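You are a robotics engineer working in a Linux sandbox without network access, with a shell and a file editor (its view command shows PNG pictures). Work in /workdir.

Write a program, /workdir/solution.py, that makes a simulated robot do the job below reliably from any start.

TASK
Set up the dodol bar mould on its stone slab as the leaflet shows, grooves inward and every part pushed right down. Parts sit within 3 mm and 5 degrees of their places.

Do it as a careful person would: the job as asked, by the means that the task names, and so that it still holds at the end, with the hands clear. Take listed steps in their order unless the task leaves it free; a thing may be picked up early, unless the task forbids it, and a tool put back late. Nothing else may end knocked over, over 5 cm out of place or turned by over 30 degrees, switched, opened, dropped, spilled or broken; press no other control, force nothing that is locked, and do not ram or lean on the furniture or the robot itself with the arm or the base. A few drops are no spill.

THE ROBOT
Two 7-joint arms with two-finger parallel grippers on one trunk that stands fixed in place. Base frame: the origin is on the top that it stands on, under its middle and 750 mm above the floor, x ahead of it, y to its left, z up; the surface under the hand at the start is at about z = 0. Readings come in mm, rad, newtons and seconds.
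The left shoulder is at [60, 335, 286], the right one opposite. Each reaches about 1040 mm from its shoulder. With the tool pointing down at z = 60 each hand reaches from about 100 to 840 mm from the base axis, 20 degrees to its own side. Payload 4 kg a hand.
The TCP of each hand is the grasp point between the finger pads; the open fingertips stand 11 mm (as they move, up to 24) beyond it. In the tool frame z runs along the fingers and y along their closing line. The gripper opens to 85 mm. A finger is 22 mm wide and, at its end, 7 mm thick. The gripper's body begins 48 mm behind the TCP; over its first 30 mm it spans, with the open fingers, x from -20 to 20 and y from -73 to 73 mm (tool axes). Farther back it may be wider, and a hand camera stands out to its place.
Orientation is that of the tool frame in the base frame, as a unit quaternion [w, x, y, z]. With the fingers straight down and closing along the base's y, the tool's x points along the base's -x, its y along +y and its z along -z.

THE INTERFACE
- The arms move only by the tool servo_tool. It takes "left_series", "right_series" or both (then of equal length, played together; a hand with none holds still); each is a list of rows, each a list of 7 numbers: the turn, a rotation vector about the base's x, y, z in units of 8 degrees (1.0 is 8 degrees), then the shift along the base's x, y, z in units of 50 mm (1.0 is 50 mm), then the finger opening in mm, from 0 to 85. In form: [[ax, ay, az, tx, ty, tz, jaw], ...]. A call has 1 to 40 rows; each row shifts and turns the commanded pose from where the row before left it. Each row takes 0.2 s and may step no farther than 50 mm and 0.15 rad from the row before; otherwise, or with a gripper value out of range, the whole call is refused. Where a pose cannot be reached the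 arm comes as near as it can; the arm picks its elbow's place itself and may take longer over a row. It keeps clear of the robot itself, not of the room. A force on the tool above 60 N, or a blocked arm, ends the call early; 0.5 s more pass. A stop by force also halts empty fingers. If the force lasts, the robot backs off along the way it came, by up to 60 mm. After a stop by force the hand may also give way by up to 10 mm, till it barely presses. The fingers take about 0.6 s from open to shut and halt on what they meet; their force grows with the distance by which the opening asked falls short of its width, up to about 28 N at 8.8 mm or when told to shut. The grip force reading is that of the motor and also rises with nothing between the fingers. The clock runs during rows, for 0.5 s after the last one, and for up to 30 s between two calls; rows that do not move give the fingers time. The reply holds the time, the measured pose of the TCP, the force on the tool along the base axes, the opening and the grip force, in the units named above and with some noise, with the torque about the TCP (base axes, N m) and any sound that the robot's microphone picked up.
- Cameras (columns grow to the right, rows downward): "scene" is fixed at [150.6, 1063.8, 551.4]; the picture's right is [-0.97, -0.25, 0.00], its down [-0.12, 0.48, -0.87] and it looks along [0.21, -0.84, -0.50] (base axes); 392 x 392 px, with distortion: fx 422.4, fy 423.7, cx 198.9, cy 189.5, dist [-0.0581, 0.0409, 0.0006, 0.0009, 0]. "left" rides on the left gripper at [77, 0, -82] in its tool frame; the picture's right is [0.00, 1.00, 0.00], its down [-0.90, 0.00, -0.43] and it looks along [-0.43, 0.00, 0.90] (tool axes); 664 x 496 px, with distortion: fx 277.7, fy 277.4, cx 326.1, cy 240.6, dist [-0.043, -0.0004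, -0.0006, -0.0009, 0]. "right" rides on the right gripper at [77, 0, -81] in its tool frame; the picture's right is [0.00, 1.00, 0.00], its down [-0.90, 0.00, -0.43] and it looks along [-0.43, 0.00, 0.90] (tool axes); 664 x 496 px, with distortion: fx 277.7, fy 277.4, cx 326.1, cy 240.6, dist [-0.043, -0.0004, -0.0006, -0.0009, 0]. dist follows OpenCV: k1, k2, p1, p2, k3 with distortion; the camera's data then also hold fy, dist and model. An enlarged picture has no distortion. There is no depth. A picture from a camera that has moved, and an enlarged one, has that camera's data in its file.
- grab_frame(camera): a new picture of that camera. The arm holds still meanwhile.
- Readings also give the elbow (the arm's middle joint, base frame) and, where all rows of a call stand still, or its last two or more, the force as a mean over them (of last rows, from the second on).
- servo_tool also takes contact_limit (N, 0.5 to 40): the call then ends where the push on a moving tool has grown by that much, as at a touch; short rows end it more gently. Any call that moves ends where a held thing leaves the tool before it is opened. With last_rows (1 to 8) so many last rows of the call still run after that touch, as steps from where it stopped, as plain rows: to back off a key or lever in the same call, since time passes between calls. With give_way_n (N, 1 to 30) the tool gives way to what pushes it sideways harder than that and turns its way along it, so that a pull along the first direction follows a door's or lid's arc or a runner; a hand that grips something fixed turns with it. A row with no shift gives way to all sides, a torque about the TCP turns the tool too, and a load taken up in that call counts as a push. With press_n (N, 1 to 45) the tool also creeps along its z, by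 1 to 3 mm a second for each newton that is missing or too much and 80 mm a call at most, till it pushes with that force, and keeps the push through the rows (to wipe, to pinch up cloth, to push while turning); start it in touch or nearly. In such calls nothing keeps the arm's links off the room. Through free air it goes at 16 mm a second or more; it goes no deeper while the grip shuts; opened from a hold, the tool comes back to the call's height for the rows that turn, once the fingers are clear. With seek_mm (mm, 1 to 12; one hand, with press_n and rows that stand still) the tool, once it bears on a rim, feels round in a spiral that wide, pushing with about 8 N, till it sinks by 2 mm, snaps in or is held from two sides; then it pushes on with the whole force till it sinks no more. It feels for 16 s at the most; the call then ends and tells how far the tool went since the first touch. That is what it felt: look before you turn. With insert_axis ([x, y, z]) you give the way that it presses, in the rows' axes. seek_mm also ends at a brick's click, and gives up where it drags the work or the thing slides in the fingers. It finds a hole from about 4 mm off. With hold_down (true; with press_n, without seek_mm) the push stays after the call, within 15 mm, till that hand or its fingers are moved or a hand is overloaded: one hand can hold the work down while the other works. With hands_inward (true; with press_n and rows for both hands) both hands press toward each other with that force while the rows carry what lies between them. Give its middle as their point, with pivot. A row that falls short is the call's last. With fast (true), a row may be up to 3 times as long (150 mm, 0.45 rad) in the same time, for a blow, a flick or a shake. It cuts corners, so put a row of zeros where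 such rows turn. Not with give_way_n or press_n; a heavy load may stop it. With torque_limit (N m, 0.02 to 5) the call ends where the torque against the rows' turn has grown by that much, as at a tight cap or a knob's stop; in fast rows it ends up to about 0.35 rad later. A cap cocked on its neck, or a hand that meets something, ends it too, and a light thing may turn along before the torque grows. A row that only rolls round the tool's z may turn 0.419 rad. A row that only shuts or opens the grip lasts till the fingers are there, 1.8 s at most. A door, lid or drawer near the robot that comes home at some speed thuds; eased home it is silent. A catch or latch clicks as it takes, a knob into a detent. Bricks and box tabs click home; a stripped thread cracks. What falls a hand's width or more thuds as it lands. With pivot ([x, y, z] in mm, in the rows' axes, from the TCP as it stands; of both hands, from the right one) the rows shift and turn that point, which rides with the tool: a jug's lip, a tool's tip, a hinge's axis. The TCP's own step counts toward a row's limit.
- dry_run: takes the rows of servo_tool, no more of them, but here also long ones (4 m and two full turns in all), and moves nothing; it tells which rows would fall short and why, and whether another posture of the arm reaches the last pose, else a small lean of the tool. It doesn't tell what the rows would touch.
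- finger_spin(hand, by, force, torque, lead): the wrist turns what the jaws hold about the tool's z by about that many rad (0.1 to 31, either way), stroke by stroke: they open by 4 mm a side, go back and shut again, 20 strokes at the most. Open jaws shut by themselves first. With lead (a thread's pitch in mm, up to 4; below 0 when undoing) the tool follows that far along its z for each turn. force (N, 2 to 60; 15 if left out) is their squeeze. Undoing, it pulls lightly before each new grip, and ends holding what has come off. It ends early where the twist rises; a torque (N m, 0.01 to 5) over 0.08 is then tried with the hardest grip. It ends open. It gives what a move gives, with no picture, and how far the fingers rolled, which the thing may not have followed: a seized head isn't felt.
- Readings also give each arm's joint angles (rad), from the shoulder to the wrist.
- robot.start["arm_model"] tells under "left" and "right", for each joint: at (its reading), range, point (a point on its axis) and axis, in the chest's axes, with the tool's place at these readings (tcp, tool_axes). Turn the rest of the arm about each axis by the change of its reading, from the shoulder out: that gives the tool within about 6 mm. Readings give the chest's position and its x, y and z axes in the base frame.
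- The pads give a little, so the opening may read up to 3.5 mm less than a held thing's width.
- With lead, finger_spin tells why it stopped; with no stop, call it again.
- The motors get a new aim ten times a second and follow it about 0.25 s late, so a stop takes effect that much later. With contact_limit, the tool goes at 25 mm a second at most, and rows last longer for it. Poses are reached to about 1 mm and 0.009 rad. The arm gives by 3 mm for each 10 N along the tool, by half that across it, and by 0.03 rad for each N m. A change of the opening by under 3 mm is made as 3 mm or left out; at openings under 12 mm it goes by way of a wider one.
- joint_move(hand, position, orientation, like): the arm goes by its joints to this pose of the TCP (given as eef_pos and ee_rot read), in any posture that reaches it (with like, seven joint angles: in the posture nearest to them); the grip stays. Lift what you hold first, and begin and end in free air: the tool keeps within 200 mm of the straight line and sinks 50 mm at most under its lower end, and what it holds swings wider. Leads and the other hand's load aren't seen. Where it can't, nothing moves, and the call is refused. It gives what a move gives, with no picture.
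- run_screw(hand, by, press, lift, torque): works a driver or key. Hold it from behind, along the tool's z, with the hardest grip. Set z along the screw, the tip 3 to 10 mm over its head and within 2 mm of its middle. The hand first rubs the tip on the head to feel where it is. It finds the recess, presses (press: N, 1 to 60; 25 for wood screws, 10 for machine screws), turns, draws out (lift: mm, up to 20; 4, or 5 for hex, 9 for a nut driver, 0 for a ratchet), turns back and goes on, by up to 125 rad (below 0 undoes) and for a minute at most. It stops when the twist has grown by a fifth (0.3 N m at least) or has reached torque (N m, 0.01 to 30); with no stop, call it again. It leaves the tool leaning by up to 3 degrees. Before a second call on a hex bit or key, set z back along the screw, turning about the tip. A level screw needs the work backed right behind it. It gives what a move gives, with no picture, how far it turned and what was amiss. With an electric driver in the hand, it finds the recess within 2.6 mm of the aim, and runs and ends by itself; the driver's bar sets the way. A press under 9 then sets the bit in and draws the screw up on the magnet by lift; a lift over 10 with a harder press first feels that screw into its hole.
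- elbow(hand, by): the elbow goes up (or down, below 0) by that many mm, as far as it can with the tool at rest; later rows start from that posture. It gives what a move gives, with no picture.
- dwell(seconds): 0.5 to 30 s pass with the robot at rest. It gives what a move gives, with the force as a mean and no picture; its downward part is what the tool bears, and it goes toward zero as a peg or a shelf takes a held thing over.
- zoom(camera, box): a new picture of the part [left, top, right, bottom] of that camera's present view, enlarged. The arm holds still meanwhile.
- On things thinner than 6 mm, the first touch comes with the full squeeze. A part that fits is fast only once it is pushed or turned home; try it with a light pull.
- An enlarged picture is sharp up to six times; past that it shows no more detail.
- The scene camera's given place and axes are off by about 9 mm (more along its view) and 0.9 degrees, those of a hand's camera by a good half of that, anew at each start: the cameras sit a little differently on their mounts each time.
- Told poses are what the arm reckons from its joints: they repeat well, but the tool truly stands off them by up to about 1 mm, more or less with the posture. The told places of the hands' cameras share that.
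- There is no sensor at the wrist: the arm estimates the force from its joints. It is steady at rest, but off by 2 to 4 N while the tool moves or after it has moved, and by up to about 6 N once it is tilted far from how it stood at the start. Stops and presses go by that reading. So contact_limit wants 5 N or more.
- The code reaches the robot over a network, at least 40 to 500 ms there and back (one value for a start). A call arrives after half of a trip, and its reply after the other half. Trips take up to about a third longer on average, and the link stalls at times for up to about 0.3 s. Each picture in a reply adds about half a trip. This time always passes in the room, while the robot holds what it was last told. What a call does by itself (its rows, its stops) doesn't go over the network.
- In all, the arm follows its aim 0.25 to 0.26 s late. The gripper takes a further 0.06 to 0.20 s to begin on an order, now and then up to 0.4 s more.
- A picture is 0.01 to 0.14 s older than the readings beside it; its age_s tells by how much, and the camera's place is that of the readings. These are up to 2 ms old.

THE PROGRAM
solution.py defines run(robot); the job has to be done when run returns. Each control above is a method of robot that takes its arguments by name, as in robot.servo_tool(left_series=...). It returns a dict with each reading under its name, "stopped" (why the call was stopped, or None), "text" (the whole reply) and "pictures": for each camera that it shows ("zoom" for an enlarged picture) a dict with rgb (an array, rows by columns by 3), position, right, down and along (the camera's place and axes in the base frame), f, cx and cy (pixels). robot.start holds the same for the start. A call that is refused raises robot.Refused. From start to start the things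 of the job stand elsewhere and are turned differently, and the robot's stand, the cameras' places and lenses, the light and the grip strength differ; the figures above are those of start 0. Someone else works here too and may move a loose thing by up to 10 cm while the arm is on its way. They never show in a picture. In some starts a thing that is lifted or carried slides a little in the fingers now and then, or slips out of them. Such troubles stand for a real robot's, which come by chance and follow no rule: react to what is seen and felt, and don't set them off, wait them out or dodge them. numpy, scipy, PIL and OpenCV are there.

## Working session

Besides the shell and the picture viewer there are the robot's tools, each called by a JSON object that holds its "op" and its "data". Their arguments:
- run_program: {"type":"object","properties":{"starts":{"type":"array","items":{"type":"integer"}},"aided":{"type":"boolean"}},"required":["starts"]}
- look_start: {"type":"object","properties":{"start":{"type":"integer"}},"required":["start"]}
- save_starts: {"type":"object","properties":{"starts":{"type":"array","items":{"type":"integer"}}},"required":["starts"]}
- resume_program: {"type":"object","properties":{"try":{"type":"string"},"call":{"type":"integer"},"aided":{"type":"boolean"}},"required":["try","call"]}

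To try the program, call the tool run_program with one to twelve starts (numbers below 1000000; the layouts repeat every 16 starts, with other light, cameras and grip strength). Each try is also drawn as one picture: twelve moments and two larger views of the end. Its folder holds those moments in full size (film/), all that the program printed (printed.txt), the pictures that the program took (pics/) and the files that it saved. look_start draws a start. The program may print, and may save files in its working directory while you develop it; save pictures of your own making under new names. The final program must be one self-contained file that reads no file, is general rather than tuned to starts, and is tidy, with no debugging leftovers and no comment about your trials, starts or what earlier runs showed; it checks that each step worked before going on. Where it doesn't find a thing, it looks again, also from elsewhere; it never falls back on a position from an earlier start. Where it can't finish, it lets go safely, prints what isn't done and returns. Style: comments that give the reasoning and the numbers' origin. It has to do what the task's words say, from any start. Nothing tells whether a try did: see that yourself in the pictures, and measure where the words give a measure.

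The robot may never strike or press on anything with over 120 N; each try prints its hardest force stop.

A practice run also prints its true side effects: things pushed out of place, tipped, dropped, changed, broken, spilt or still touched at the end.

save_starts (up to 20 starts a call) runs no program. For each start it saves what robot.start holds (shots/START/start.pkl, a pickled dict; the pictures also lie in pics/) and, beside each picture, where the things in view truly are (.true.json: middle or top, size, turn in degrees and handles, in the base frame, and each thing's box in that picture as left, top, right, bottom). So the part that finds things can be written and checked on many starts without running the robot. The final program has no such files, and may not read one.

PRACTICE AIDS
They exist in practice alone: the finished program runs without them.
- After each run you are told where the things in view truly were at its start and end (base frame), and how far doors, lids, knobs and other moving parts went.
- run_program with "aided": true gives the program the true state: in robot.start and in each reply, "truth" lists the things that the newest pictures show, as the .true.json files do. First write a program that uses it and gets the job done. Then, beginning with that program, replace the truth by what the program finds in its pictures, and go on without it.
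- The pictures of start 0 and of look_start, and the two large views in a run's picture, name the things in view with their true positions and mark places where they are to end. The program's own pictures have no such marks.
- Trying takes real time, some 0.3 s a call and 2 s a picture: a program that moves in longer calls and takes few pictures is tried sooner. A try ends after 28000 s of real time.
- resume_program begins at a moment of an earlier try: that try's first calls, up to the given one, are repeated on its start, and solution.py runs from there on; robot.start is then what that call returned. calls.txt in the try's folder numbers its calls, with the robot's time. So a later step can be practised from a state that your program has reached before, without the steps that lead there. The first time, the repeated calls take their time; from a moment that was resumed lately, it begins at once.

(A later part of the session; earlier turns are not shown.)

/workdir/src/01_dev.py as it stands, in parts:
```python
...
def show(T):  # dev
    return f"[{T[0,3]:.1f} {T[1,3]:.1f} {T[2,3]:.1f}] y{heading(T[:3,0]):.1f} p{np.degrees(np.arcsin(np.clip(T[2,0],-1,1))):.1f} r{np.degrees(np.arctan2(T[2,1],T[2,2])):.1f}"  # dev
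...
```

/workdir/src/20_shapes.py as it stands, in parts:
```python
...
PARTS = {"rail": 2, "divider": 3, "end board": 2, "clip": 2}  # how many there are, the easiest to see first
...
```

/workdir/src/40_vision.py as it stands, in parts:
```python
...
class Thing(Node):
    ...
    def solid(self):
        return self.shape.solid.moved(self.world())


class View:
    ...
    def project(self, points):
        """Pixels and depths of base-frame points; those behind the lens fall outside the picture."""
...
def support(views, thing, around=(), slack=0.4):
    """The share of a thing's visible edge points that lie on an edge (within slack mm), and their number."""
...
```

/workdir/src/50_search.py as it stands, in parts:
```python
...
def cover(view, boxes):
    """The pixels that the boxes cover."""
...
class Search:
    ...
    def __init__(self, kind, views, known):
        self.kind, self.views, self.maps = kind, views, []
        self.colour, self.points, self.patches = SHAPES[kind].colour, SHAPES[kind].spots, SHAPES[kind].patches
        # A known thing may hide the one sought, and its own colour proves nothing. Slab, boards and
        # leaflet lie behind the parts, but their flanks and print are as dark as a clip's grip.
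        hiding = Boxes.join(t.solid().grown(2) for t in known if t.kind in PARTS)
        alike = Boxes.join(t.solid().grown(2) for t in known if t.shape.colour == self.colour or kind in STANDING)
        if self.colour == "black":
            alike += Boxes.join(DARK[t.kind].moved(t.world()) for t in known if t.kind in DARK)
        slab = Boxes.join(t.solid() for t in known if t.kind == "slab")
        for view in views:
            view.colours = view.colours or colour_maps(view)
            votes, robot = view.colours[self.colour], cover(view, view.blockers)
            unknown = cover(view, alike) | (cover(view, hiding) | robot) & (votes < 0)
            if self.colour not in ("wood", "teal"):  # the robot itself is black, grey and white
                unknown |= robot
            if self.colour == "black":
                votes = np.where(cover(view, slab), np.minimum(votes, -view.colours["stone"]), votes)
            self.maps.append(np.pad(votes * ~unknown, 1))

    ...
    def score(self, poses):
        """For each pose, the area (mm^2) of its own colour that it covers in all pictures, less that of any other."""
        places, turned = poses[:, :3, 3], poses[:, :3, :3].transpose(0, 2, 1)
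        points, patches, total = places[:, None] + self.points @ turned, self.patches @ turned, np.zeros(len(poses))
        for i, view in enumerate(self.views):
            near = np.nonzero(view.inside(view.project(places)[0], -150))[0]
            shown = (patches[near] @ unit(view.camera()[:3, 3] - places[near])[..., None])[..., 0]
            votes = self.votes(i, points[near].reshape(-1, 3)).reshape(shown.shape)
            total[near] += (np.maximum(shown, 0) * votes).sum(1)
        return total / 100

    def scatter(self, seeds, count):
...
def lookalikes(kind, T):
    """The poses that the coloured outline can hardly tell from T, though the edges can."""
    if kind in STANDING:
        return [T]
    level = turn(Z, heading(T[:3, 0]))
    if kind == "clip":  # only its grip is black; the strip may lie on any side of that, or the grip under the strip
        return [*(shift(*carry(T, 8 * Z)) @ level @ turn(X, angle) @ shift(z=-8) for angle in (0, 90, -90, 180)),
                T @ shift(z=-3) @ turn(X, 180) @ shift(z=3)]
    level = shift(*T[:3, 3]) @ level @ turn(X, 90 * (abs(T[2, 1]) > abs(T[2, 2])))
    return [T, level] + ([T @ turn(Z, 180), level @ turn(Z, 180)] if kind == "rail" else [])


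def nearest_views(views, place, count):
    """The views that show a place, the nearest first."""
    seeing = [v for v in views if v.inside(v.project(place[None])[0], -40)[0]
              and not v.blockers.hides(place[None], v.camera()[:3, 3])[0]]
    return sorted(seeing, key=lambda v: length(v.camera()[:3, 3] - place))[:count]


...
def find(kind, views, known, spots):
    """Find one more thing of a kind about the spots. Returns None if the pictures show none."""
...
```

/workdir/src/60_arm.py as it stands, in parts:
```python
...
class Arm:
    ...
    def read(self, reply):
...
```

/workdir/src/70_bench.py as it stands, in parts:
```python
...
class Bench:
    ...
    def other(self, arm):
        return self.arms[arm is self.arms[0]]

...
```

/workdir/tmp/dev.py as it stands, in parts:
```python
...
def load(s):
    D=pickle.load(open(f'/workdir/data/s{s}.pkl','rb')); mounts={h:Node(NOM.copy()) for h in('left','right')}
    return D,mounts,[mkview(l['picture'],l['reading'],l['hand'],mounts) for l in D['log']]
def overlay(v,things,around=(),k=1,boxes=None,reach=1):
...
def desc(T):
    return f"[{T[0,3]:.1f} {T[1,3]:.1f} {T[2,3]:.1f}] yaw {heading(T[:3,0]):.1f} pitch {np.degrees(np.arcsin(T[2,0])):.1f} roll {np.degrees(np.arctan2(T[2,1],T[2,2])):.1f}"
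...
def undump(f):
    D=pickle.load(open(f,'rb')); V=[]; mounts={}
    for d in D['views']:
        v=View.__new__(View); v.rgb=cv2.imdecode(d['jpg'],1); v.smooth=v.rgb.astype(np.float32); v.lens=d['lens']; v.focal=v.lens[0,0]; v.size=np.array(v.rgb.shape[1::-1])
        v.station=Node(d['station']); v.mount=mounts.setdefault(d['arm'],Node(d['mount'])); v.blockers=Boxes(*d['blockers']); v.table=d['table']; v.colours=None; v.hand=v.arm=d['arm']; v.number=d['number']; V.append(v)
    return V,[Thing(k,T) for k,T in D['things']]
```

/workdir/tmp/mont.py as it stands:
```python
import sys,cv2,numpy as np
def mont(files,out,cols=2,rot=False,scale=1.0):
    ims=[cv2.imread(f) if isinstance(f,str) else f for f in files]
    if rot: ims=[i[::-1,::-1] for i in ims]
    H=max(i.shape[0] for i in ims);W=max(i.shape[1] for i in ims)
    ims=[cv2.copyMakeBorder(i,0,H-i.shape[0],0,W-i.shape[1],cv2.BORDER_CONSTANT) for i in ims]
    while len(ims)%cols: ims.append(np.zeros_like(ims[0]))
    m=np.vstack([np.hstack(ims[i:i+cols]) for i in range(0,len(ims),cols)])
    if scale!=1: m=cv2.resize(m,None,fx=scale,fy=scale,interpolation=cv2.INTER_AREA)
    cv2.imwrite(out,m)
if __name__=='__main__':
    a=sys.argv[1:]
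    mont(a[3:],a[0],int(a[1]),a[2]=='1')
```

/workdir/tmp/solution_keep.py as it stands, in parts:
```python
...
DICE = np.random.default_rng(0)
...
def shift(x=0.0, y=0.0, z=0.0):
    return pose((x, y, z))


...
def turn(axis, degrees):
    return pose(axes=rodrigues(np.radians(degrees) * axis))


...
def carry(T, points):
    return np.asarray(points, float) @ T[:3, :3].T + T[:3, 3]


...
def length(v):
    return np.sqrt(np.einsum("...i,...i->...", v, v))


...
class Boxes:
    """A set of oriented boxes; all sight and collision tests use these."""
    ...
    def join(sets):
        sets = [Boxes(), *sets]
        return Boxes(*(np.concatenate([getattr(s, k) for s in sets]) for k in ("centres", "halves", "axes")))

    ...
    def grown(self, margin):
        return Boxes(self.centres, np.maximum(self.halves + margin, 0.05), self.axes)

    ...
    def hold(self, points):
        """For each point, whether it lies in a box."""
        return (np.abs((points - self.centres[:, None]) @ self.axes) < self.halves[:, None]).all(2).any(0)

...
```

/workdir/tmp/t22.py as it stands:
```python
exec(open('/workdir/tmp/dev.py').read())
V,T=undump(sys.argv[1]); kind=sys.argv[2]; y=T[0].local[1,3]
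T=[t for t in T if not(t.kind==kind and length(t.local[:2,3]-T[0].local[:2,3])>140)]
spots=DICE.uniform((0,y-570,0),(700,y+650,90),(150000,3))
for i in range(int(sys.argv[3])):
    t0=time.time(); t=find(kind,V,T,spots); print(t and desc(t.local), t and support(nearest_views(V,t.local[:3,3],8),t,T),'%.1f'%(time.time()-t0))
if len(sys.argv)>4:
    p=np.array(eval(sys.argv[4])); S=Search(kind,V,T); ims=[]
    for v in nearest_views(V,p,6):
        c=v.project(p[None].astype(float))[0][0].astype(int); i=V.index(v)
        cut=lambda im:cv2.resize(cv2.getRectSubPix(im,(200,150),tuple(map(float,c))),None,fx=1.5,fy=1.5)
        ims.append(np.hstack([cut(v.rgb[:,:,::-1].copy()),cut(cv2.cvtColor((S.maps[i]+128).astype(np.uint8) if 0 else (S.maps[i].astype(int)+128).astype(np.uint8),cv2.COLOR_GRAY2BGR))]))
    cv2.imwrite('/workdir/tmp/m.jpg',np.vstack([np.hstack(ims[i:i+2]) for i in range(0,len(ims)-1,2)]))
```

View /workdir/tmp/m.jpg

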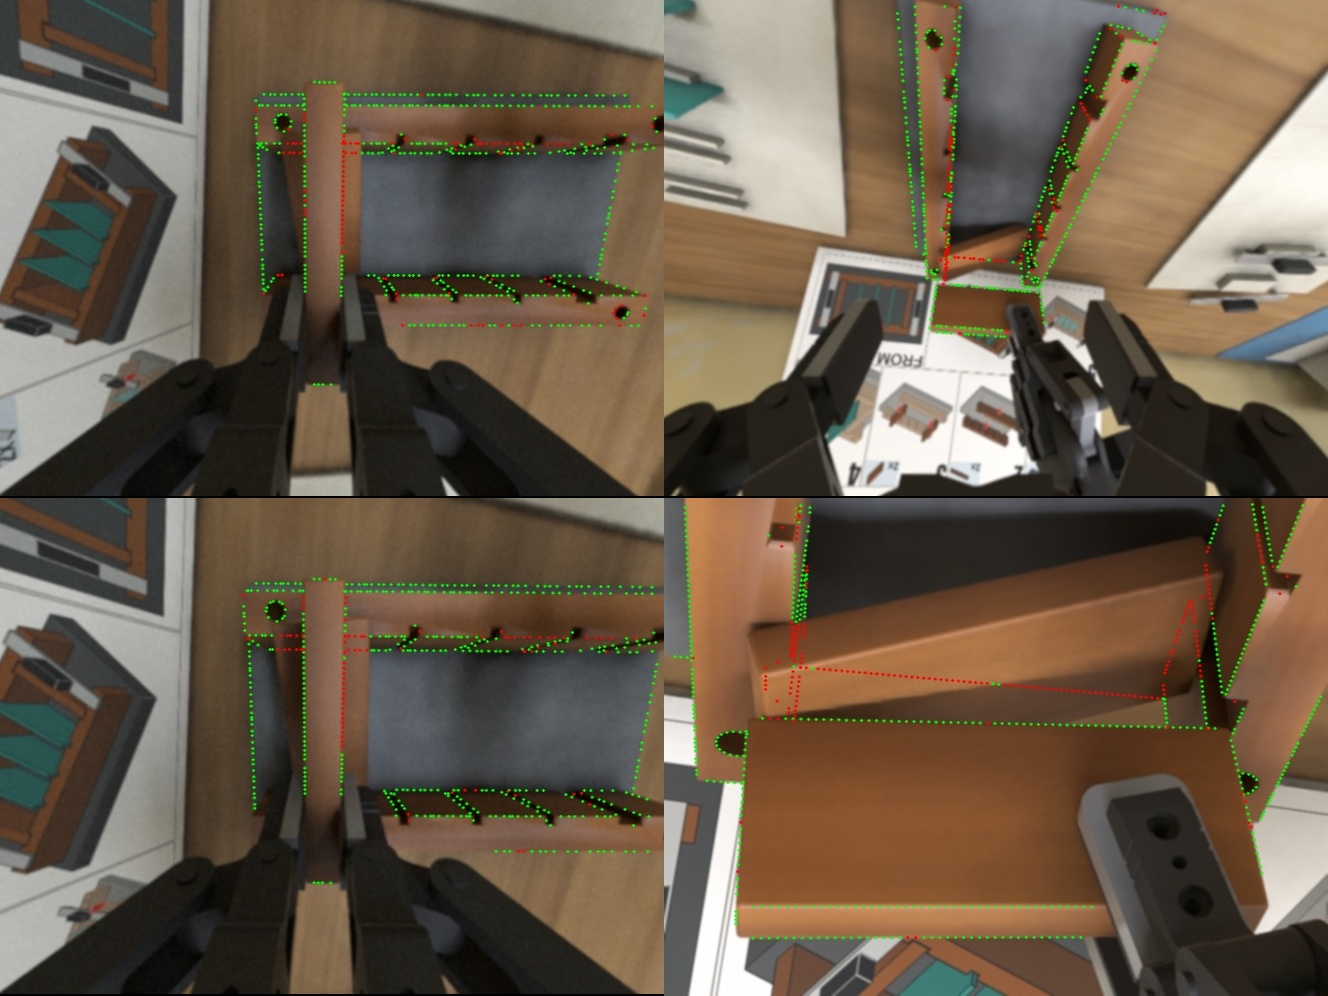

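```bash
cd /workdir; export OMP_NUM_THREADS=1; DEBUG=1 python tmp/t22.py runs/020_start54/d096_stock.pkl "end board" 1 "(435,-231,50)"; python - <<'E'
exec(open('/workdir/tmp/dev.py').read())
V,T=undump('/workdir/runs/020_start54/d096_stock.pkl')
for t in T: print(t.kind,desc(t.local))
E
```

```text
   guess end board [413.5 -512.2 21.9] yaw -73.1 pitch -3.0 roll 84.8 0.9594594594594594 [412.6 -511.1 23.5] yaw -73.4 pitch -0.2 roll 89.9
[412.6 -511.1 23.5] yaw -73.4 pitch -0.2 roll 89.9 (0.9594594594594594, 370) 0.9
slab [357.7 -240.1 25.9] yaw 7.0 pitch -0.0 roll -0.1
rail [364.4 -295.5 47.1] yaw 7.0 pitch -0.0 roll -0.3
rail [351.1 -185.9 47.1] yaw -173.1 pitch -0.0 roll -0.6
leaflet [537.5 -226.2 4.6] yaw -89.1 pitch 0.1 roll -30.0
tray [336.2 146.6 7.1] yaw -168.4 pitch 0.0 roll 0.0
rests [336.2 146.6 7.1] yaw 11.6 pitch -0.0 roll -0.0
tray [347.2 -523.0 7.1] yaw -3.8 pitch 0.0 roll -0.1
fins [347.2 -523.0 7.1] yaw -3.8 pitch 0.0 roll -0.1
divider [236.9 -515.9 32.9] yaw 86.2 pitch -0.3 roll -0.0
divider [292.3 -519.6 33.0] yaw -94.1 pitch -0.2 roll -0.1
divider [347.5 -523.3 32.9] yaw -94.1 pitch -0.5 roll 0.5
clip [493.3 192.1 20.0] yaw -61.6 pitch -3.8 roll 0.1
clip [390.2 157.7 25.1] yaw -78.5 pitch 0.1 roll 0.1
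end board [412.6 -511.1 23.4] yaw -73.5 pitch -0.1 roll 89.9
```

View /workdir/tmp/m.jpg

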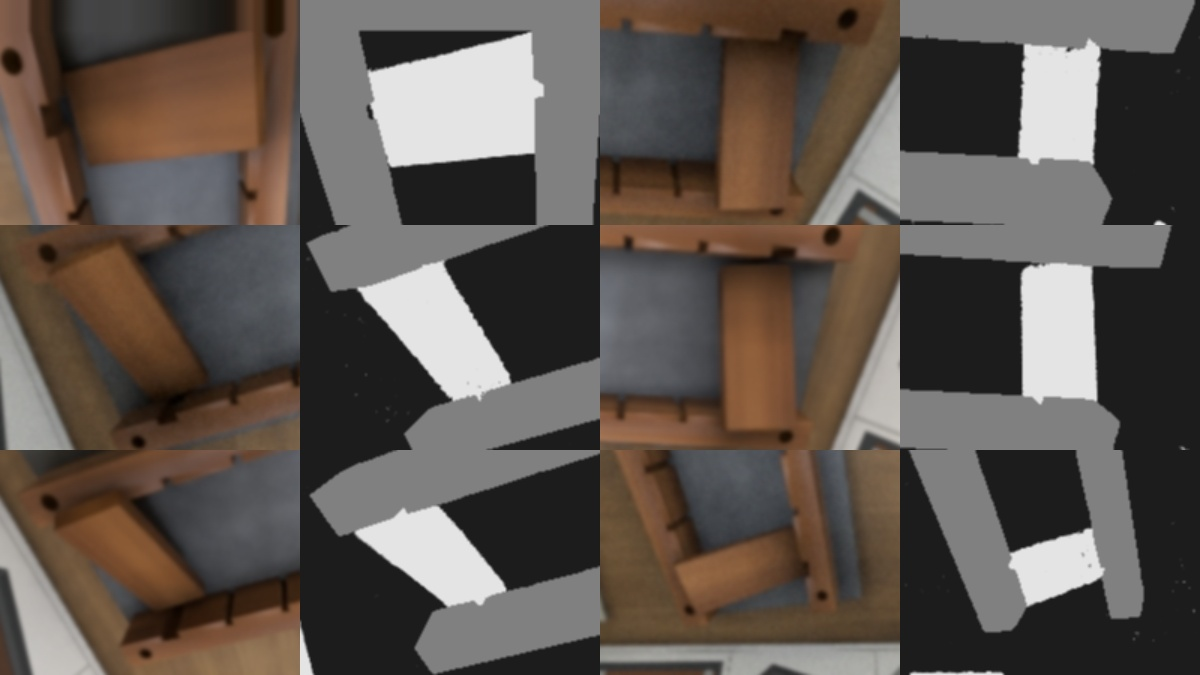

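```bash
cd /workdir; export OMP_NUM_THREADS=1; cat > tmp/t30.py <<'E'
exec(open('/workdir/tmp/dev.py').read())
V,T=undump(sys.argv[1]); kind=sys.argv[2]; y=T[0].local[1,3]
spots=DICE.uniform((0,y-570,0),(700,y+650,90),(150000,3))
for i in range(int(sys.argv[3])):
    t0=time.time(); t=find(kind,V,T,spots); print(t and desc(t.local), t and support(nearest_views(V,t.local[:3,3],8),t,T),'%.1f'%(time.time()-t0))
E
DEBUG=1 python tmp/t30.py runs/020_start54/d096_stock.pkl "end board" 3
```

```text
   guess end board [441.3 -228.6 36.9] yaw -68.0 pitch -3.5 roll 109.2 0.68 None
   guess end board [432.0 -274.0 53.0] yaw -115.5 pitch 5.8 roll 101.8 0.68 None
   guess end board [577.3 -190.2 48.0] yaw 93.1 pitch 32.6 roll -35.0 0.68 None
   guess end board [440.0 -183.4 38.2] yaw -95.0 pitch -8.2 roll 55.6 0.68 None
   guess end board [556.2 -349.2 41.4] yaw 110.1 pitch 25.9 roll -35.9 0.68 None
   guess end board [574.6 -235.3 48.9] yaw 20.5 pitch -53.3 roll 94.7 0.68 None
None None 3.8
   guess end board [437.5 -226.7 44.8] yaw 113.6 pitch 1.2 roll 62.7 0.68 None
   guess end board [435.6 -271.7 48.1] yaw 72.8 pitch -5.0 roll 67.1 0.68 None
   guess end board [568.2 -188.6 59.9] yaw -119.3 pitch 7.8 roll 39.7 0.68 None
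   guess end board [552.4 -367.4 46.3] yaw -137.0 pitch 49.3 roll -123.3 0.68 None
   guess end board [545.4 -322.2 53.8] yaw 120.5 pitch 37.9 roll 134.0 0.68 None
   guess end board [571.9 -234.4 50.8] yaw 0.5 pitch -54.9 roll -106.1 0.68 None
None None 3.7
   guess end board [437.6 -222.7 43.2] yaw -72.0 pitch 3.1 roll 93.1 0.68 None
   guess end board [447.5 -267.8 44.5] yaw -78.6 pitch 0.6 roll 101.0 0.68 None
   guess end board [568.1 -186.8 62.1] yaw -67.9 pitch -42.9 roll 56.0 0.68 None
   guess end board [556.2 -355.8 37.7] yaw 111.9 pitch 25.8 roll 141.6 0.68 None
   guess end board [573.8 -232.1 56.9] yaw 51.4 pitch -47.1 roll -62.2 0.68 None
   guess end board [446.7 -234.9 29.8] yaw 110.9 pitch -3.5 roll 76.0 0.68 None
None None 3.7
```

```bash
cd /workdir; cat src/10_geometry.py; cat tmp/all8.sh; cat tmp/t8.py
```

```text
import collections
import contextlib
import functools
import itertools

import cv2
import numpy as np
from scipy.spatial.transform import Rotation

# ---------------------------------------------------------------------------
# Geometry. Poses are 4 x 4 matrices in mm; angles that are named are degrees.
# ---------------------------------------------------------------------------
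X, Y, Z = np.eye(3)
DICE = np.random.default_rng(0)


def pose(place=(0, 0, 0), axes=None):
    T = np.eye(4)
    T[:3, 3] = place
    if axes is not None:
        T[:3, :3] = axes
    return T


def shift(x=0.0, y=0.0, z=0.0):
    return pose((x, y, z))


def rodrigues(vector):
    return cv2.Rodrigues(np.asarray(vector, float))[0]


def turn(axis, degrees):
    return pose(axes=rodrigues(np.radians(degrees) * axis))


def inverse(T):
    return np.linalg.inv(T)


def carry(T, points):
    return np.asarray(points, float) @ T[:3, :3].T + T[:3, 3]


def to_vector(T):
    """Shift (mm) and rotation vector (rad) of a pose."""
    return np.r_[T[:3, 3], Rotation.from_matrix(T[:3, :3]).as_rotvec()]


def from_vector(v):
    return pose(v[:3], rodrigues(v[3:]))


def apart(A, B):
    """Distance (mm) and angle (degrees) between two poses."""
    v = to_vector(inverse(A) @ B)
    return length(v[:3]), np.degrees(length(v[3:]))


def length(v):
    return np.sqrt(np.einsum("...i,...i->...", v, v))


def unit(v):
    return v / np.maximum(length(v), 1e-9)[..., None]


def cross(a, b):
    return a[..., [1, 2, 0]] * b[..., [2, 0, 1]] - a[..., [2, 0, 1]] * b[..., [1, 2, 0]]


def heading(v):
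    return np.degrees(np.arctan2(v[1], v[0]))


def raised(T, height):
    return shift(z=height) @ T


class Boxes:
    """A set of oriented boxes; all sight and collision tests use these."""

    def __init__(self, centres=(), halves=(), axes=None):
        self.centres = np.reshape(centres, (-1, 3)).astype(float)
        self.halves = np.reshape(halves, (-1, 3)).astype(float)
        self.axes = np.tile(np.eye(3), (len(self.centres), 1, 1)) if axes is None else np.reshape(axes, (-1, 3, 3))

    @staticmethod
    def spanning(*spans):
        """Axis-aligned boxes, each given as (x0, x1, y0, y1, z0, z1)."""
        s = np.reshape(spans, (-1, 3, 2)).astype(float)
        return Boxes(s.mean(2), np.abs(s[..., 1] - s[..., 0]) / 2)

    @staticmethod
    def bar(a, b, half_x, half_y):
        """A box from point a to point b, with one side as near to x as can be."""
        a, b = np.asarray(a, float), np.asarray(b, float)
        z = unit(b - a)
        y = unit(cross(z, X if abs(z[0]) < 0.99 else Z))
        return Boxes((a + b) / 2, (half_x, half_y, length(b - a) / 2), np.c_[cross(y, z), y, z])

    @staticmethod
    def join(sets):
        sets = [Boxes(), *sets]
        return Boxes(*(np.concatenate([getattr(s, k) for s in sets]) for k in ("centres", "halves", "axes")))

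    def __add__(self, other):
        return Boxes.join([self, other])

    def moved(self, T):
        return Boxes(carry(T, self.centres), self.halves, T[:3, :3] @ self.axes)

    def grown(self, margin):
        return Boxes(self.centres, np.maximum(self.halves + margin, 0.05), self.axes)

    def corners(self):
        signs = np.array(list(itertools.product((-1, 1), repeat=3)))
        return self.centres[:, None] + (signs * self.halves[:, None]) @ self.axes.transpose(0, 2, 1)

    def hold(self, points):
        """For each point, whether it lies in a box."""
        return (np.abs((points - self.centres[:, None]) @ self.axes) < self.halves[:, None]).all(2).any(0)

    def hides(self, points, eye):
        """For each point, whether a box lies between it and the eye."""
        if len(points) == 0:
            return np.zeros(0, bool)
        sight, offsets = points.mean(0) - eye, self.centres - eye
        aside = offsets - np.clip(offsets @ sight / (sight @ sight), 0, 1)[:, None] * sight
        near = length(aside) < length(self.halves) + length(points - eye - sight).max()
        into = self.axes[near].transpose(0, 2, 1)
        ray = into @ (points - eye).T + 1e-9
        middle, reach = into @ offsets[near][..., None] / ray, self.halves[near][..., None] / np.abs(ray)
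        enter, leave = (middle - reach).max(1), (middle + reach).min(1)
        return ((enter < leave) & (enter < 1) & (enter > 0)).any(0)

    def gap(self, other, limit=60.0):
        """Clearance to another set, by separating axes; below 0 they overlap."""
        d = other.centres[None] - self.centres[:, None]
        spheres = length(self.halves)[:, None] + length(other.halves)
        i, j = np.nonzero(length(d) - spheres < limit)
        if len(i) == 0:
            return limit
        A, B = self.axes[i].transpose(0, 2, 1), other.axes[j].transpose(0, 2, 1)
        tests = np.concatenate([A, B, unit(cross(A[:, :, None], B[:, None])).reshape(-1, 9, 3)], 1)
        room = (np.abs(tests @ d[i, j][..., None]) - np.abs(tests @ self.axes[i]) @ self.halves[i][..., None]
                - np.abs(tests @ other.axes[j]) @ other.halves[j][..., None])[..., 0]
        room[length(tests) < 0.5] = -np.inf
        return min(limit, room.max(1).min())


export OMP_NUM_THREADS=1 OPENBLAS_NUM_THREADS=1
python $1 0 1 2 3 4 5 6 7 > tmp/o1 2>&1 & python $1 8 9 10 11 12 13 14 15 > tmp/o2 2>&1; wait; cat tmp/o1 tmp/o2
exec(open('/workdir/tmp/dev.py').read())
DICE=np.random.default_rng(int(os.environ.get('SEED',0)))
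for s in map(int,sys.argv[1:]):
    D,M,V,T,leaf=loadgt(s); t0=time.time(); colourise(V,[t for t in T if t.kind=='slab'][0].local[1,3])
    T.append(Thing('leaflet',shift(leaf['centre'][0],leaf['centre'][1],0)@turn(Z,leaf['yaw'])@shift(0,-96,0)@STANDING['leaflet']))
    sy=[t for t in T if t.kind=='slab'][0].local[1,3]
    spots=np.random.default_rng(0).uniform((0,sy-570,0),(680,sy+580,80),(120000,3))
    known=[]; out=[]
    for k in ['slab','leaflet','tray','tray','rail','rail','divider','divider','divider','end board','end board','clip','clip']:
        t1=time.time(); sp=spots if k not in STANDING else spots[:8000]
        if k=='leaflet': sp=sp[sp[:,0]>450]
        t=find(k,V,known,sp)
        if t is None: out.append(f'{k} NONE'); continue
        d=min((symdiff(k,t.local,g.local) for g in T if g.kind==k),key=lambda d:d[0]+d[1]); sc=support(V,t,known)[0]; known.append(t)
        if k=='tray':
            c=[Thing(kk,turn(Z,a),t) for kk in('rests','fins') for a in(0,180)]; ss=[support(V,x,known,.6)[0] for x in c]; known.append(c[np.argmax(ss)])
        if k=='leaflet': continue
        if d[0]>2.5 or d[1]>6 or sc<.8 or time.time()-t1>4: out.append(f'{k} {d[0]:.1f} {d[1]:.1f} sup {sc:.2f} {t.local[:3,3].round()} t {time.time()-t1:.1f}')
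    print(s,'%.1fs'%(time.time()-t0),out,flush=True)
```

```bash
cd /workdir; for s in 50 55; do grep "^\[" runs/020_start$s/log.txt | grep "clip\|FAILED\|pushed" | grep -v "likely\|sees \|furniture\|stopped" | tail -42 | head -30 | cut -c1-150; echo; done
```

```text
[ 1085 p266]    pushed [-3.4   7.33  0.28] [0.  0.1 3.8]
[ 1087 p266] FAILED no grasp fitted a clip where it lay
[ 1130 p282] placed clip 1.0 [-0.76 -1.19  0.02 -0.26 -0.04  0.56]
[ 1135 p282] push clip [264.9 -34.7 54.7] y-63.7 p-23.5 r-176.5 left 0 [207.9 27.5 54.9] y116.3 p-0.0 r-160.0 [ 5.79 -5.52  0.  ]
[ 1144 p282]    pushed [ 3.6  -2.84  0.11] [-2.   6.5  5.5]
[ 1146 p282] FAILED no grasp fitted a clip where it lay
[ 1190 p298] placed clip 1.0 [-0.7  -1.17  0.03 -0.28 -0.03  0.55]
[ 1198 p298] push clip [265.8 -36.5 62.3] y-64.2 p-20.5 r4.2 right 0 [278.3 -71.6 77.7] y-64.2 p25.0 r180.0 [-3.49  7.2   0.  ]
[ 1207 p298]    pushed [-2.87  5.86  0.54] [-0.2 -1.5  5.8]
[ 1209 p298] FAILED no grasp fitted a clip where it lay
[ 1258 p314] placed clip 1.0 [-0.72 -1.18  0.   -0.29 -0.05  0.54]
[ 1263 p314] push clip [264.1 -33.7 62.5] y-63.4 p-22.3 r4.7 left 0 [284.8 -63.0 95.1] y-153.4 p25.0 r180.0 [-3.58  7.15  0.  ]
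[ 1270 p314]    pushed [-3.88  7.18  0.52] [ 1.3 -0.8  2.7]
[ 1271 p314] FAILED no grasp fitted a clip where it lay
[ 1314 p330] placed clip 1.0 [-0.73 -1.17 -0.   -0.27 -0.01  0.52]
[ 1402 p341] FAILED no loose clip is to be seen
[ 1446 p357] placed clip 1.0 [-0.73 -1.16 -0.01 -0.22  0.    0.5 ]
[ 1538 p368] FAILED no loose clip is to be seen
[ 1583 p384] placed clip 1.0 [-0.71 -1.15 -0.01 -0.23 -0.04  0.52]
[ 1588 p384] found clip [261.5 -28.1 65.5] y116.9 p22.1 r-4.1 (0.9407072701459922, 621)
[ 1591 p384] push clip [261.4 -28.1 64.8] y116.9 p23.4 r-5.0 left 0 [277.2 -62.0 81.9] y26.9 p-0.0 r160.0 [-3.62  7.14  0.  ]
[ 1598 p384]    pushed [-3.4   6.91  1.19] [-0.8 -1.1  4.3]
[ 1600 p384] FAILED no grasp fitted a clip where it lay
[ 1643 p400] placed clip 1.0 [-0.71 -1.14 -0.01 -0.28 -0.01  0.51]
[ 1732 p411] FAILED no loose clip is to be seen
[ 1786 p427] placed clip 1.0 [-0.75 -1.12 -0.04 -0.28 -0.04  0.52]
[ 1878 p438] FAILED no loose clip is to be seen
[ 1928 p454] placed clip 1.0 [-0.75 -1.11 -0.05 -0.24 -0.05  0.53]
[ 1935 p454] found clip [258.5 -21.8 69.1] y-62.5 p-23.7 r4.4 (0.8875474357927168, 629)
[ 1938 p454] push clip [258.0 -21.0 67.5] y-62.5 p-26.5 r5.6 left 0 [213.4 75.4 52.2] y-152.5 p25.0 r180.0 [ 3.7  -7.09  0.  ]

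[ 1290 p316]    pushed [  45.81 -143.09    0.19] [-0.1  1.   1.5]
[ 1291 p316] FAILED no grasp fitted a clip where it lay
[ 1332 p332] placed clip 0.99 [ 0.66 -0.47  0.54 -0.68 -0.21  0.27]
[ 1339 p332] push clip [448.6 -77.2 42.8] y-91.9 p-1.0 r178.5 right 0 [462.8 0.4 61.5] y88.1 p-0.0 r-160.0 [  46.57 -142.59    0.  ]
[ 1347 p332]    pushed [  46.22 -143.6    -0.59] [ 1.8  0.8 -0.9]
[ 1348 p332] FAILED no grasp fitted a clip where it lay
[ 1390 p348] placed clip 0.99 [ 0.65 -0.48  0.57 -0.66 -0.17  0.26]
[ 1403 p348] found clip [449.5 -54.5 42.1] y88.2 p0.2 r-178.4 (0.7697528766277503, 254)
[ 1407 p348] push clip [449.4 -54.7 42.9] y88.1 p1.0 r-178.0 left 85.0 [457.9 -77.8 71.2] y178.1 p-0.0 r165.0 [37.3  92.78  0.  ]
[ 1416 p348]    pushed [37.46 91.95  0.61] [-1.9  1.   0.5]
[ 1417 p348] FAILED no grasp fitted a clip where it lay
[ 1457 p364] placed clip 0.99 [ 0.64 -0.51  0.53 -0.66 -0.19  0.29]
[ 1466 p364] push clip [449.4 -55.0 43.2] y88.0 p0.9 r-178.1 left 0 [459.7 20.7 77.8] y-2.0 p-0.0 r160.0 [ 30.91 -95.1    0.  ]
[ 1472 p364]    pushed [ 30.66 -94.92  -0.5 ] [-1.4  0.8 -0.6]
[ 1473 p364] FAILED no grasp fitted a clip where it lay
[ 1512 p380] placed clip 0.99 [ 0.64 -0.5   0.55 -0.63 -0.18  0.27]
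[ 1526 p380] push clip [449.3 -55.0 43.2] y88.0 p1.0 r-178.1 left 0 [459.4 -135.5 56.6] y-2.0 p-0.0 r-160.0 [37.41 92.74  0.  ]
[ 1534 p380]    pushed [37.51 93.1  -0.05] [-3.1  2.5  2.5]
[ 1535 p380] FAILED no grasp fitted a clip where it lay
[ 1576 p396] placed clip 1.0 [ 0.62 -0.51  0.56 -0.69 -0.2   0.28]
[ 1583 p396] push clip [449.2 -54.9 43.7] y87.7 p-0.1 r-179.3 left 0 [458.3 13.4 78.1] y-2.3 p-0.0 r180.0 [  45.51 -142.93    0.  ]
[ 1589 p396] FAILED no grasp fitted a clip where it lay
[ 1631 p412] placed clip 1.0 [ 0.07 -0.58  0.56 -0.7  -0.17  0.37]
[ 1637 p412] push clip [449.4 -54.9 43.1] y87.9 p0.9 r-178.4 left 0 [462.7 -133.6 65.1] y-92.1 p-0.0 r160.0 [37.6  92.66  0.  ]
[ 1644 p412]    pushed [37.79 92.32  0.17] [-1.9  1.7 -1.1]
[ 1645 p412] FAILED no grasp fitted a clip where it lay
[ 1686 p428] placed clip 1.0 [ 0.02 -0.58  0.58 -0.63 -0.14  0.33]
[ 1695 p428] push clip [449.0 -54.8 44.1] y87.5 p-0.2 r-178.6 left 85.0 [453.2 -170.9 67.9] y177.5 p-0.0 r-165.0 [22.96 55.44  0.  ]
[ 1702 p428]    pushed [23.17 55.41 -0.21] [-2.2 -0.7  0.7]
[ 1703 p428] FAILED no grasp fitted a clip where it lay
```

```bash
cd /workdir; export OMP_NUM_THREADS=1; ls runs/020_start50/d* runs/020_start55/d* | tr '\n' ' '; cat > tmp/t31.py <<'E'
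# picture crops about a point from a dump, with the things drawn
exec(open('/workdir/tmp/dev.py').read())
V,T=undump(sys.argv[1]); p=np.array(eval(sys.argv[2]),float); ims=[]
for t in T:
    if t.kind in PARTS and length(t.local[:3,3]-p)<60 or t.kind=='slab': print(t.kind,desc(t.local))
for v in nearest_views(V,p,int(sys.argv[4]) if len(sys.argv)>4 else 4):
    c=v.project(p[None])[0][0]
    im=overlay(v,[t for t in T if t.kind=='clip'],T,k=2)
    ims.append(cv2.getRectSubPix(im,(400,330),tuple(map(float,c*2))))
cv2.imwrite(sys.argv[3],np.hstack(ims))
E
python tmp/t31.py runs/020_start50/d384_stock.pkl "(261,-28,65)" tmp/a.jpg; python tmp/t31.py runs/020_start55/d396_stock.pkl "(449,-55,43)" tmp/b.jpg; python -c "
import cv2,numpy as np
cv2.imwrite('tmp/m.jpg',np.vstack([cv2.imread('tmp/a.jpg'),cv2.imread('tmp/b.jpg')]))"
```

```text
runs/020_start50/d018_stock.pkl runs/020_start50/d036_stock.pkl runs/020_start50/d072_stock.pkl runs/020_start50/d090_stock.pkl runs/020_start50/d124_stock.pkl runs/020_start50/d160_stock.pkl runs/020_start50/d207_stock.pkl runs/020_start50/d223_stock.pkl runs/020_start50/d239_stock.pkl runs/020_start50/d266_stock.pkl runs/020_start50/d282_stock.pkl runs/020_start50/d298_stock.pkl runs/020_start50/d314_stock.pkl runs/020_start50/d341_stock.pkl runs/020_start50/d368_stock.pkl runs/020_start50/d384_stock.pkl runs/020_start50/d411_stock.pkl runs/020_start50/d438_stock.pkl runs/020_start50/d454_stock.pkl runs/020_start50/d476_stock.pkl runs/020_start50/d498_stock.pkl runs/020_start55/d018_stock.pkl runs/020_start55/d042_stock.pkl runs/020_start55/d080_stock.pkl runs/020_start55/d106_stock.pkl runs/020_start55/d122_stock.pkl runs/020_start55/d172_stock.pkl runs/020_start55/d194_stock.pkl runs/020_start55/d212_stock.pkl runs/020_start55/d250_stock.pkl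 runs/020_start55/d268_stock.pkl runs/020_start55/d284_stock.pkl runs/020_start55/d300_stock.pkl runs/020_start55/d316_stock.pkl runs/020_start55/d332_stock.pkl runs/020_start55/d348_stock.pkl runs/020_start55/d364_stock.pkl runs/020_start55/d380_stock.pkl runs/020_start55/d396_stock.pkl runs/020_start55/d412_stock.pkl runs/020_start55/d428_stock.pkl runs/020_start55/d444_stock.pkl runs/020_start55/d460_stock.pkl runs/020_start55/d476_stock.pkl slab [290.9 -46.9 26.1] yaw 13.7 pitch -0.0 roll 0.0
rail [277.7 6.8 47.3] yaw -166.4 pitch 0.2 roll -0.3
divider [291.3 -47.0 51.9] yaw 104.1 pitch 0.1 roll 0.3
divider [253.0 -56.4 51.8] yaw 104.1 pitch 0.3 roll -0.8
clip [261.4 -28.1 64.8] yaw 116.9 pitch 23.4 roll -5.0
slab [377.2 -106.2 27.6] yaw -92.1 pitch 0.0 roll 0.0
rail [432.6 -107.8 49.0] yaw 88.0 pitch -0.1 roll -0.1
clip [449.2 -54.9 43.7] yaw 87.7 pitch -0.1 roll -179.3
```

View /workdir/tmp/m.jpg

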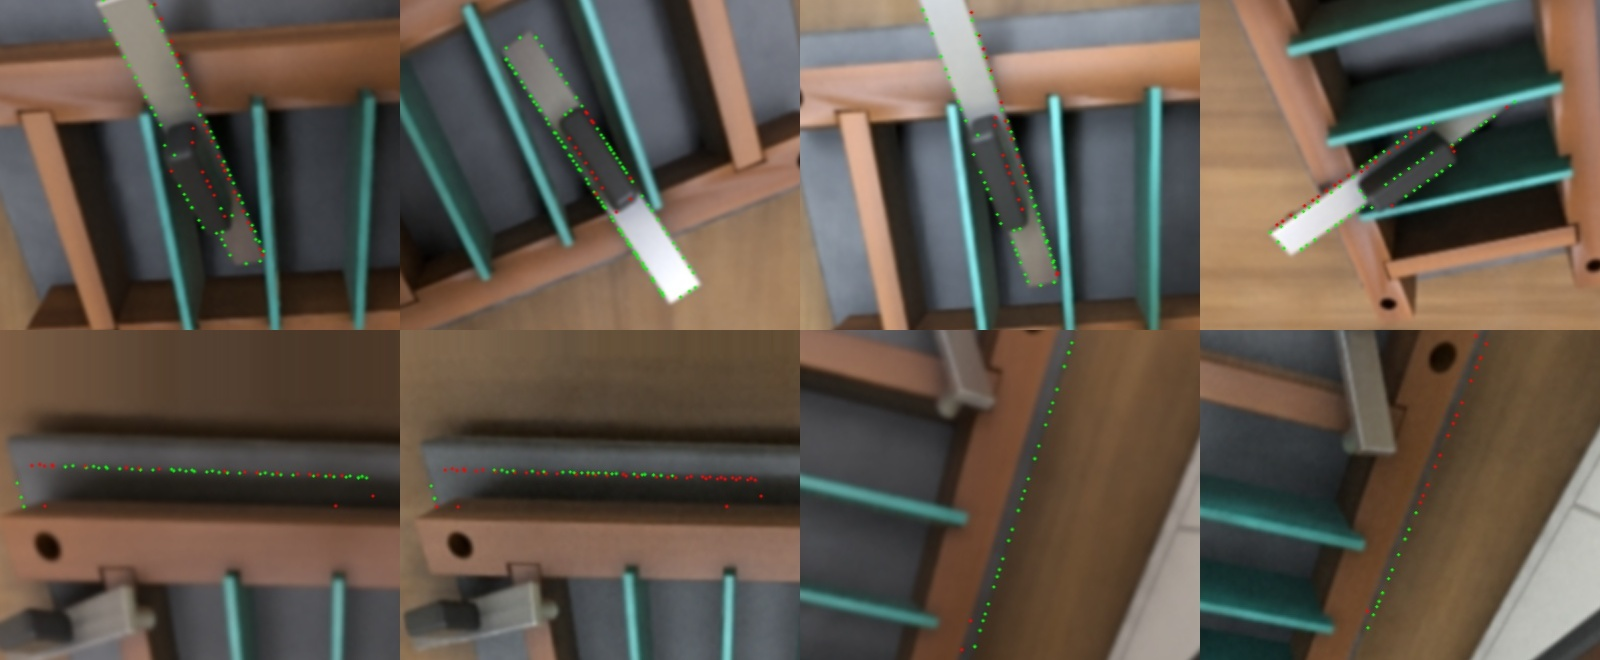

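```bash
cd /workdir; export OMP_NUM_THREADS=1; cp -r src tmp/src_020; cat > tmp/t32.py <<'E'
# dumps in which a part was missing (or given ones): how often does find get one, and where
exec(open('/workdir/tmp/dev.py').read())
DICE=np.random.default_rng(int(os.environ.get('SEED',0)))
N=int(os.environ.get('N',3))
for f in sys.argv[1:]:
    V,T=undump(f); y=T[0].local[1,3]
    if '55/d396' in f: T=[t for t in T if not(t.kind=='clip' and t.local[2,3]<60)]
    spots=DICE.uniform((0,y-570,0),(700,y+650,90),(150000,3))
    for kind,c in PARTS.items():
        if sum(t.kind==kind for t in T)<c:
            out=[]; t0=time.time()
            for i in range(N):
                t=find(kind,V,T,spots); out.append(t and show(t.local)+' %.2f'%support(nearest_views(V,t.local[:3,3],8),t,T)[0])
            print(f[9:21],kind,out,'%.0fs'%((time.time()-t0)/N),flush=True)
E
python - <<'E'
import pickle,glob
P={"rail": 2, "divider": 3, "end board": 2, "clip": 2}
for f in sorted(glob.glob('/workdir/runs/0[12][0-9]_*/d*_stock.pkl')):
    if f[14:17]<'016': continue
    T=pickle.load(open(f,'rb'))['things']; m=[k for k,c in P.items() if sum(t[0]==k for t in T)<c]
    if m: print(f[9:],m)
E
```

```text
runs/016_start22/d183_stock.pkl ['clip']
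runs/016_start22/d221_stock.pkl ['clip']
runs/016_start22/d248_stock.pkl ['clip']
runs/020_start48/d336_stock.pkl ['clip']
runs/020_start50/d207_stock.pkl ['clip']
runs/020_start50/d341_stock.pkl ['clip']
runs/020_start50/d368_stock.pkl ['clip']
runs/020_start50/d411_stock.pkl ['clip']
runs/020_start50/d438_stock.pkl ['clip']
runs/020_start51/d295_stock.pkl ['clip']
runs/020_start51/d323_stock.pkl ['clip']
runs/020_start51/d351_stock.pkl ['clip']
runs/020_start54/d096_stock.pkl ['end board']
runs/020_start59/d146_stock.pkl ['divider']
```

```bash
cd /workdir; export OMP_NUM_THREADS=1; cat > tmp/hard.sh <<'E'
export OMP_NUM_THREADS=1 OPENBLAS_NUM_THREADS=1; cd /workdir
python tmp/t32.py runs/016_start22/d183_stock.pkl runs/020_start48/d336_stock.pkl runs/020_start50/d{207,341,368}_stock.pkl runs/020_start54/d096_stock.pkl > tmp/o1 2>&1 &
python tmp/t32.py runs/020_start50/d411_stock.pkl runs/020_start51/d{295,351}_stock.pkl runs/020_start59/d146_stock.pkl runs/020_start55/d396_stock.pkl > tmp/o2 2>&1; wait; cat tmp/o1 tmp/o2
E
python - <<'E'
import re
p='/workdir/src/50_search.py'; s=open(p).read()
s=s.replace('''        slab = Boxes.join(t.solid() for t in known if t.kind == "slab")
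''','''        slab = Boxes.join(t.solid() for t in known if t.kind == "slab")
        self.solids = Boxes.join(t.solid().grown(-1) for t in known if kind in PARTS)
''')
s=s.replace('''            if self.colour == "black":
                votes = np.where(cover(view, slab), np.minimum(votes, -view.colours["stone"]), votes)
''','''            if self.colour == "black":
                votes = np.where(cover(view, slab), np.minimum(votes, -view.colours["stone"]), votes)
            if self.colour == "stone":  # parts may stand on the slab
                unknown |= (view.colours["wood"] > 0) | (view.colours["teal"] > 0)
''')
s=s.replace('''        """For each pose, the area (mm^2) of its own colour that it covers in all pictures, less that of any other."""
''','''        """For each pose, the area (mm^2) of its own colour that it covers in all pictures, less that of any other.

        A pose that is sunk into a known thing by a fifth loses all its merit.
        """
''')
s=s.replace('''        return total / 100
''','''        sunk = self.solids.hold(points[:, ::3].reshape(-1, 3)).reshape(len(poses), -1).mean(1)
        return (total - 5 * sunk * np.abs(total)) / 100
''')
s=s.replace('''        return [*(shift(*carry(T, 8 * Z)) @ level @ turn(X, angle) @ shift(z=-8) for angle in (0, 90, -90, 180)),
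                T @ shift(z=-3) @ turn(X, 180) @ shift(z=3)]
''','''        grips = [shift(*carry(T, 8 * Z)) @ level] + [T @ shift(z=8)] * int(abs(T[2, 0]) > 0.2)
        return [*(grip @ turn(X, angle) @ shift(z=-8) for grip in grips for angle in (0, 90, -90, 180)),
                T @ shift(z=-3) @ turn(X, 180) @ shift(z=3)]
''')
open(p,'w').write(s)
E
time bash tmp/hard.sh
```

```text
start22/d183 clip ['[388.4 157.6 25.3] y104.8 p0.2 r0.2 0.91', '[388.4 157.7 25.2] y-75.2 p-0.0 r-0.3 0.94', '[388.4 157.6 25.3] y104.8 p0.2 r0.2 0.91'] 5s
start48/d336 clip [None, '[474.2 201.2 44.1] y85.7 p0.0 r-10.0 0.77', '[410.1 398.6 24.0] y-14.3 p-3.9 r178.1 0.79'] 17s
start50/d207 clip ['[260.5 -35.6 63.5] y-73.5 p-21.4 r6.1 0.93', '[260.9 -35.5 63.5] y106.5 p21.2 r0.2 0.93', None] 10s
start50/d341 clip [None, '[261.6 -28.4 65.3] y-63.0 p-21.7 r4.2 0.95', None] 17s
start50/d368 clip [None, None, None] 24s
start54/d096 end board ['[438.3 -236.2 54.5] y-78.6 p27.2 r88.9 0.88', '[438.3 -236.2 54.5] y-78.6 p27.2 r88.9 0.89', '[438.3 -236.1 54.4] y101.4 p-27.3 r90.7 0.89'] 1s
start50/d411 clip ['[258.9 -22.3 68.3] y-62.3 p-24.2 r4.7 0.88', None, None] 13s
start51/d295 clip [None, None, '[491.7 31.7 16.6] y79.8 p-2.0 r100.0 0.68'] 18s
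start51/d351 clip [None, None, None] 20s
start59/d146 divider [None, None, None] 4s
start55/d396 clip ['[400.4 16.6 48.7] y113.2 p-37.6 r31.7 0.89', '[446.5 -135.0 43.0] y-91.8 p-0.8 r179.7 0.79', '[448.3 -84.4 42.9] y88.3 p1.5 r-178.1 0.79'] 11s
real	3m46.622s
user	6m57.409s
sys	0m3.621s
```

```bash
cd /workdir; grep "^\[" runs/020_start48/log.txt | grep "clip\|FAILED\|pushed" | grep -v "placed\|furniture\|stopped" | tail -22 | cut -c1-140; echo;  grep "^\[" runs/020_start51/log.txt | grep "clip\|FAILED\|pushed" | grep -v "placed\|furniture\|stopped" | tail -16 | cut -c1-140; echo; grep "^\[" runs/020_start59/log.txt | grep "divider\|FAILED\|pushed" | grep -v "placed\|furniture\|stopped\|likely\|sees" | tail -12 | cut -c1-140
```

```text
[ 1313 p306] found clip [475.5 220.0 44.5] y85.6 p0.2 r-10.5 (0.779211292738541, 284)
[ 1316 p306] pick clip [421.1 416.0 16.5] y63.1 p-1.7 r88.7 left cost 4.85 grasp [-37.0 23.9 -3.0] y-180.0 p-0.0 r-90.0 20
[ 1321 p307]    sees True clip 0.72 99 [421.4 415.9 16.5] y63.0 p-1.7 r88.3
[ 1321 p307]    sees False clip 1.0 4
[ 1323 p308]    sees True clip 0.68 99 [421.4 416.3 16.5] y63.1 p-1.7 r87.4
[ 1323 p308]    sees False clip 0.0 0
[ 1324 p308] FAILED the hand met something on its way to the clip
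[ 1370 p324] likely clip 0.77 [421.3 416.2 17.5] y63.1 p-0.4 r89.4
[ 1371 p324] likely clip 0.75 [475.2 220.8 41.7] y86.1 p1.6 r-179.9
[ 1459 p336] FAILED no loose clip is to be seen
[ 1534 p352] found clip [410.8 399.7 30.2] y-12.5 p-3.5 r5.6 (0.7756125503269098, 471)
[ 1582 p358] found clip [421.8 416.2 16.6] y66.3 p-2.6 r88.7 (0.8739366957811373, 350)
[ 1583 p358] pick clip [410.5 398.8 29.8] y-14.2 p-3.8 r2.1 left cost 0.57 grasp [-8.0 0.0 27.0] y180.0 p-0.0 r180.0 28
[ 1589 p359]    sees True clip 0.94 99 [411.4 398.0 29.7] y-14.0 p-3.7 r0.5
[ 1589 p359]    sees False clip 0.79 80
[ 1591 p360]    sees True clip 0.95 99 [411.6 398.0 29.7] y-14.0 p-3.7 r0.6
[ 1591 p360]    sees False clip 0.63 100
[ 1593 p360] set clip left [394.4 87.9 73.9] y-4.5 p0.1 r0.1 tool [386.3 88.5 100.9] y175.5 p-0.1 r179.9
[ 1614 p366] pick clip [421.6 416.4 16.0] y66.5 p-2.8 r88.9 left cost 4.47 grasp [-37.0 23.9 -3.0] y-180.0 p-0.0 r-90.0 20
[ 1616 p367]    sees True clip 0.79 99 [421.2 417.3 16.0] y66.8 p-2.8 r88.9
[ 1618 p368]    sees True clip 0.94 99 [421.7 417.9 15.9] y63.4 p-2.6 r88.9
[ 1644 p372] set clip right [410.1 297.3 74.3] y-4.7 p0.1 r0.1 tool [403.9 297.8 103.3] y-4.8 p15.1 r-179.9

[ 1090 p267] set clip left [482.7 -209.5 74.3] y-84.7 p0.1 r0.1 tool [482.6 -209.5 101.3] y95.3 p-0.1 r179.9
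[ 1092 p267] drop clip [463.1 1.7 138.2] y114.1 p-0.1 r0.1
[ 1093 p267] FAILED test drop
[ 1234 p295] FAILED no loose clip is to be seen
[ 1378 p323] FAILED no loose clip is to be seen
[ 1473 p345] found clip [491.4 32.0 16.1] y81.4 p2.8 r92.8 (0.7257507448986719, 382)
[ 1536 p351] pick clip [491.5 32.5 15.7] y81.3 p2.7 r93.0 left cost 3.45 grasp [37.0 18.4 -3.0] y-0.0 p-0.0 r90.0 13
[ 1543 p352]    sees True clip 0.79 99 [492.1 32.4 15.7] y80.5 p2.7 r92.8
[ 1545 p353]    sees True clip 0.79 99 [492.0 32.4 15.7] y80.2 p2.7 r92.8
[ 1575 p357] set clip right [482.7 -209.5 74.3] y-84.6 p0.1 r0.1 tool [482.6 -209.4 101.3] y95.4 p-0.1 r179.9
[ 1613 p363] FAILED no loose clip is to be seen
[ 1743 p391] found clip [520.0 -5.0 19.6] y78.8 p0.2 r81.9 (0.8064510494917312, 467)
[ 1745 p391] pick clip [519.8 -5.1 19.4] y78.5 p0.1 r81.1 left cost 3.05 grasp [-37.0 18.4 -3.0] y180.0 p-0.0 r-90.0 20
[ 1751 p392]    sees True clip 0.82 99 [519.7 -4.6 19.4] y78.2 p0.1 r81.0
[ 1753 p393]    sees True clip 0.82 99 [519.4 -4.6 19.3] y78.3 p0.1 r81.8
[ 1787 p397] set clip right [272.5 -229.3 73.9] y-84.7 p0.1 r0.1 tool [272.4 -229.2 100.9] y95.3 p-0.1 r179.9

[  663 p164] FAILED test drop
[  738 p186] found divider [323.4 -200.9 11.9] y-137.3 p4.1 r97.8 (0.7308428768253974, 442)
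[  739 p186] found divider [314.0 -179.2 11.2] y-49.2 p6.3 r85.6 (0.8925588680741687, 360)
[  741 p186] pick divider [323.2 -201.0 10.8] y-137.3 p5.0 r96.8 right cost 1.8 grasp [33.4 18.9 0.0] y-0.0 p0.0 r90.0 68
[  780 p192] set divider left [279.0 -13.4 53.3] y-112.3 p0.2 r0.1 tool [274.5 -24.5 77.2] y-112.3 p0.2 r-179.9
[  798 p198] pick divider [313.9 -179.1 11.1] y-49.2 p6.3 r85.6 right cost 0.45 grasp [11.1 18.9 0.0] y-180.0 p-0.0 r-90.0 68
[  802 p199] FAILED the divider isn't where it was
[  849 p215] found divider [306.3 -162.2 21.7] y58.4 p10.8 r92.5 (0.9442622950819672, 305)
[  851 p215] pick divider [306.0 -162.1 21.8] y58.4 p11.3 r92.6 right cost 1.07 grasp [22.3 18.9 0.0] y-180.0 p-0.0 r-90.0 68
[  879 p221] set divider left [243.3 1.5 53.3] y-112.2 p0.2 r0.1 tool [234.2 -20.7 77.2] y-112.2 p0.2 r-179.9
[  967 p247] FAILED test drop
[ 1025 p265] FAILED the hand met something on its way to the clip
```

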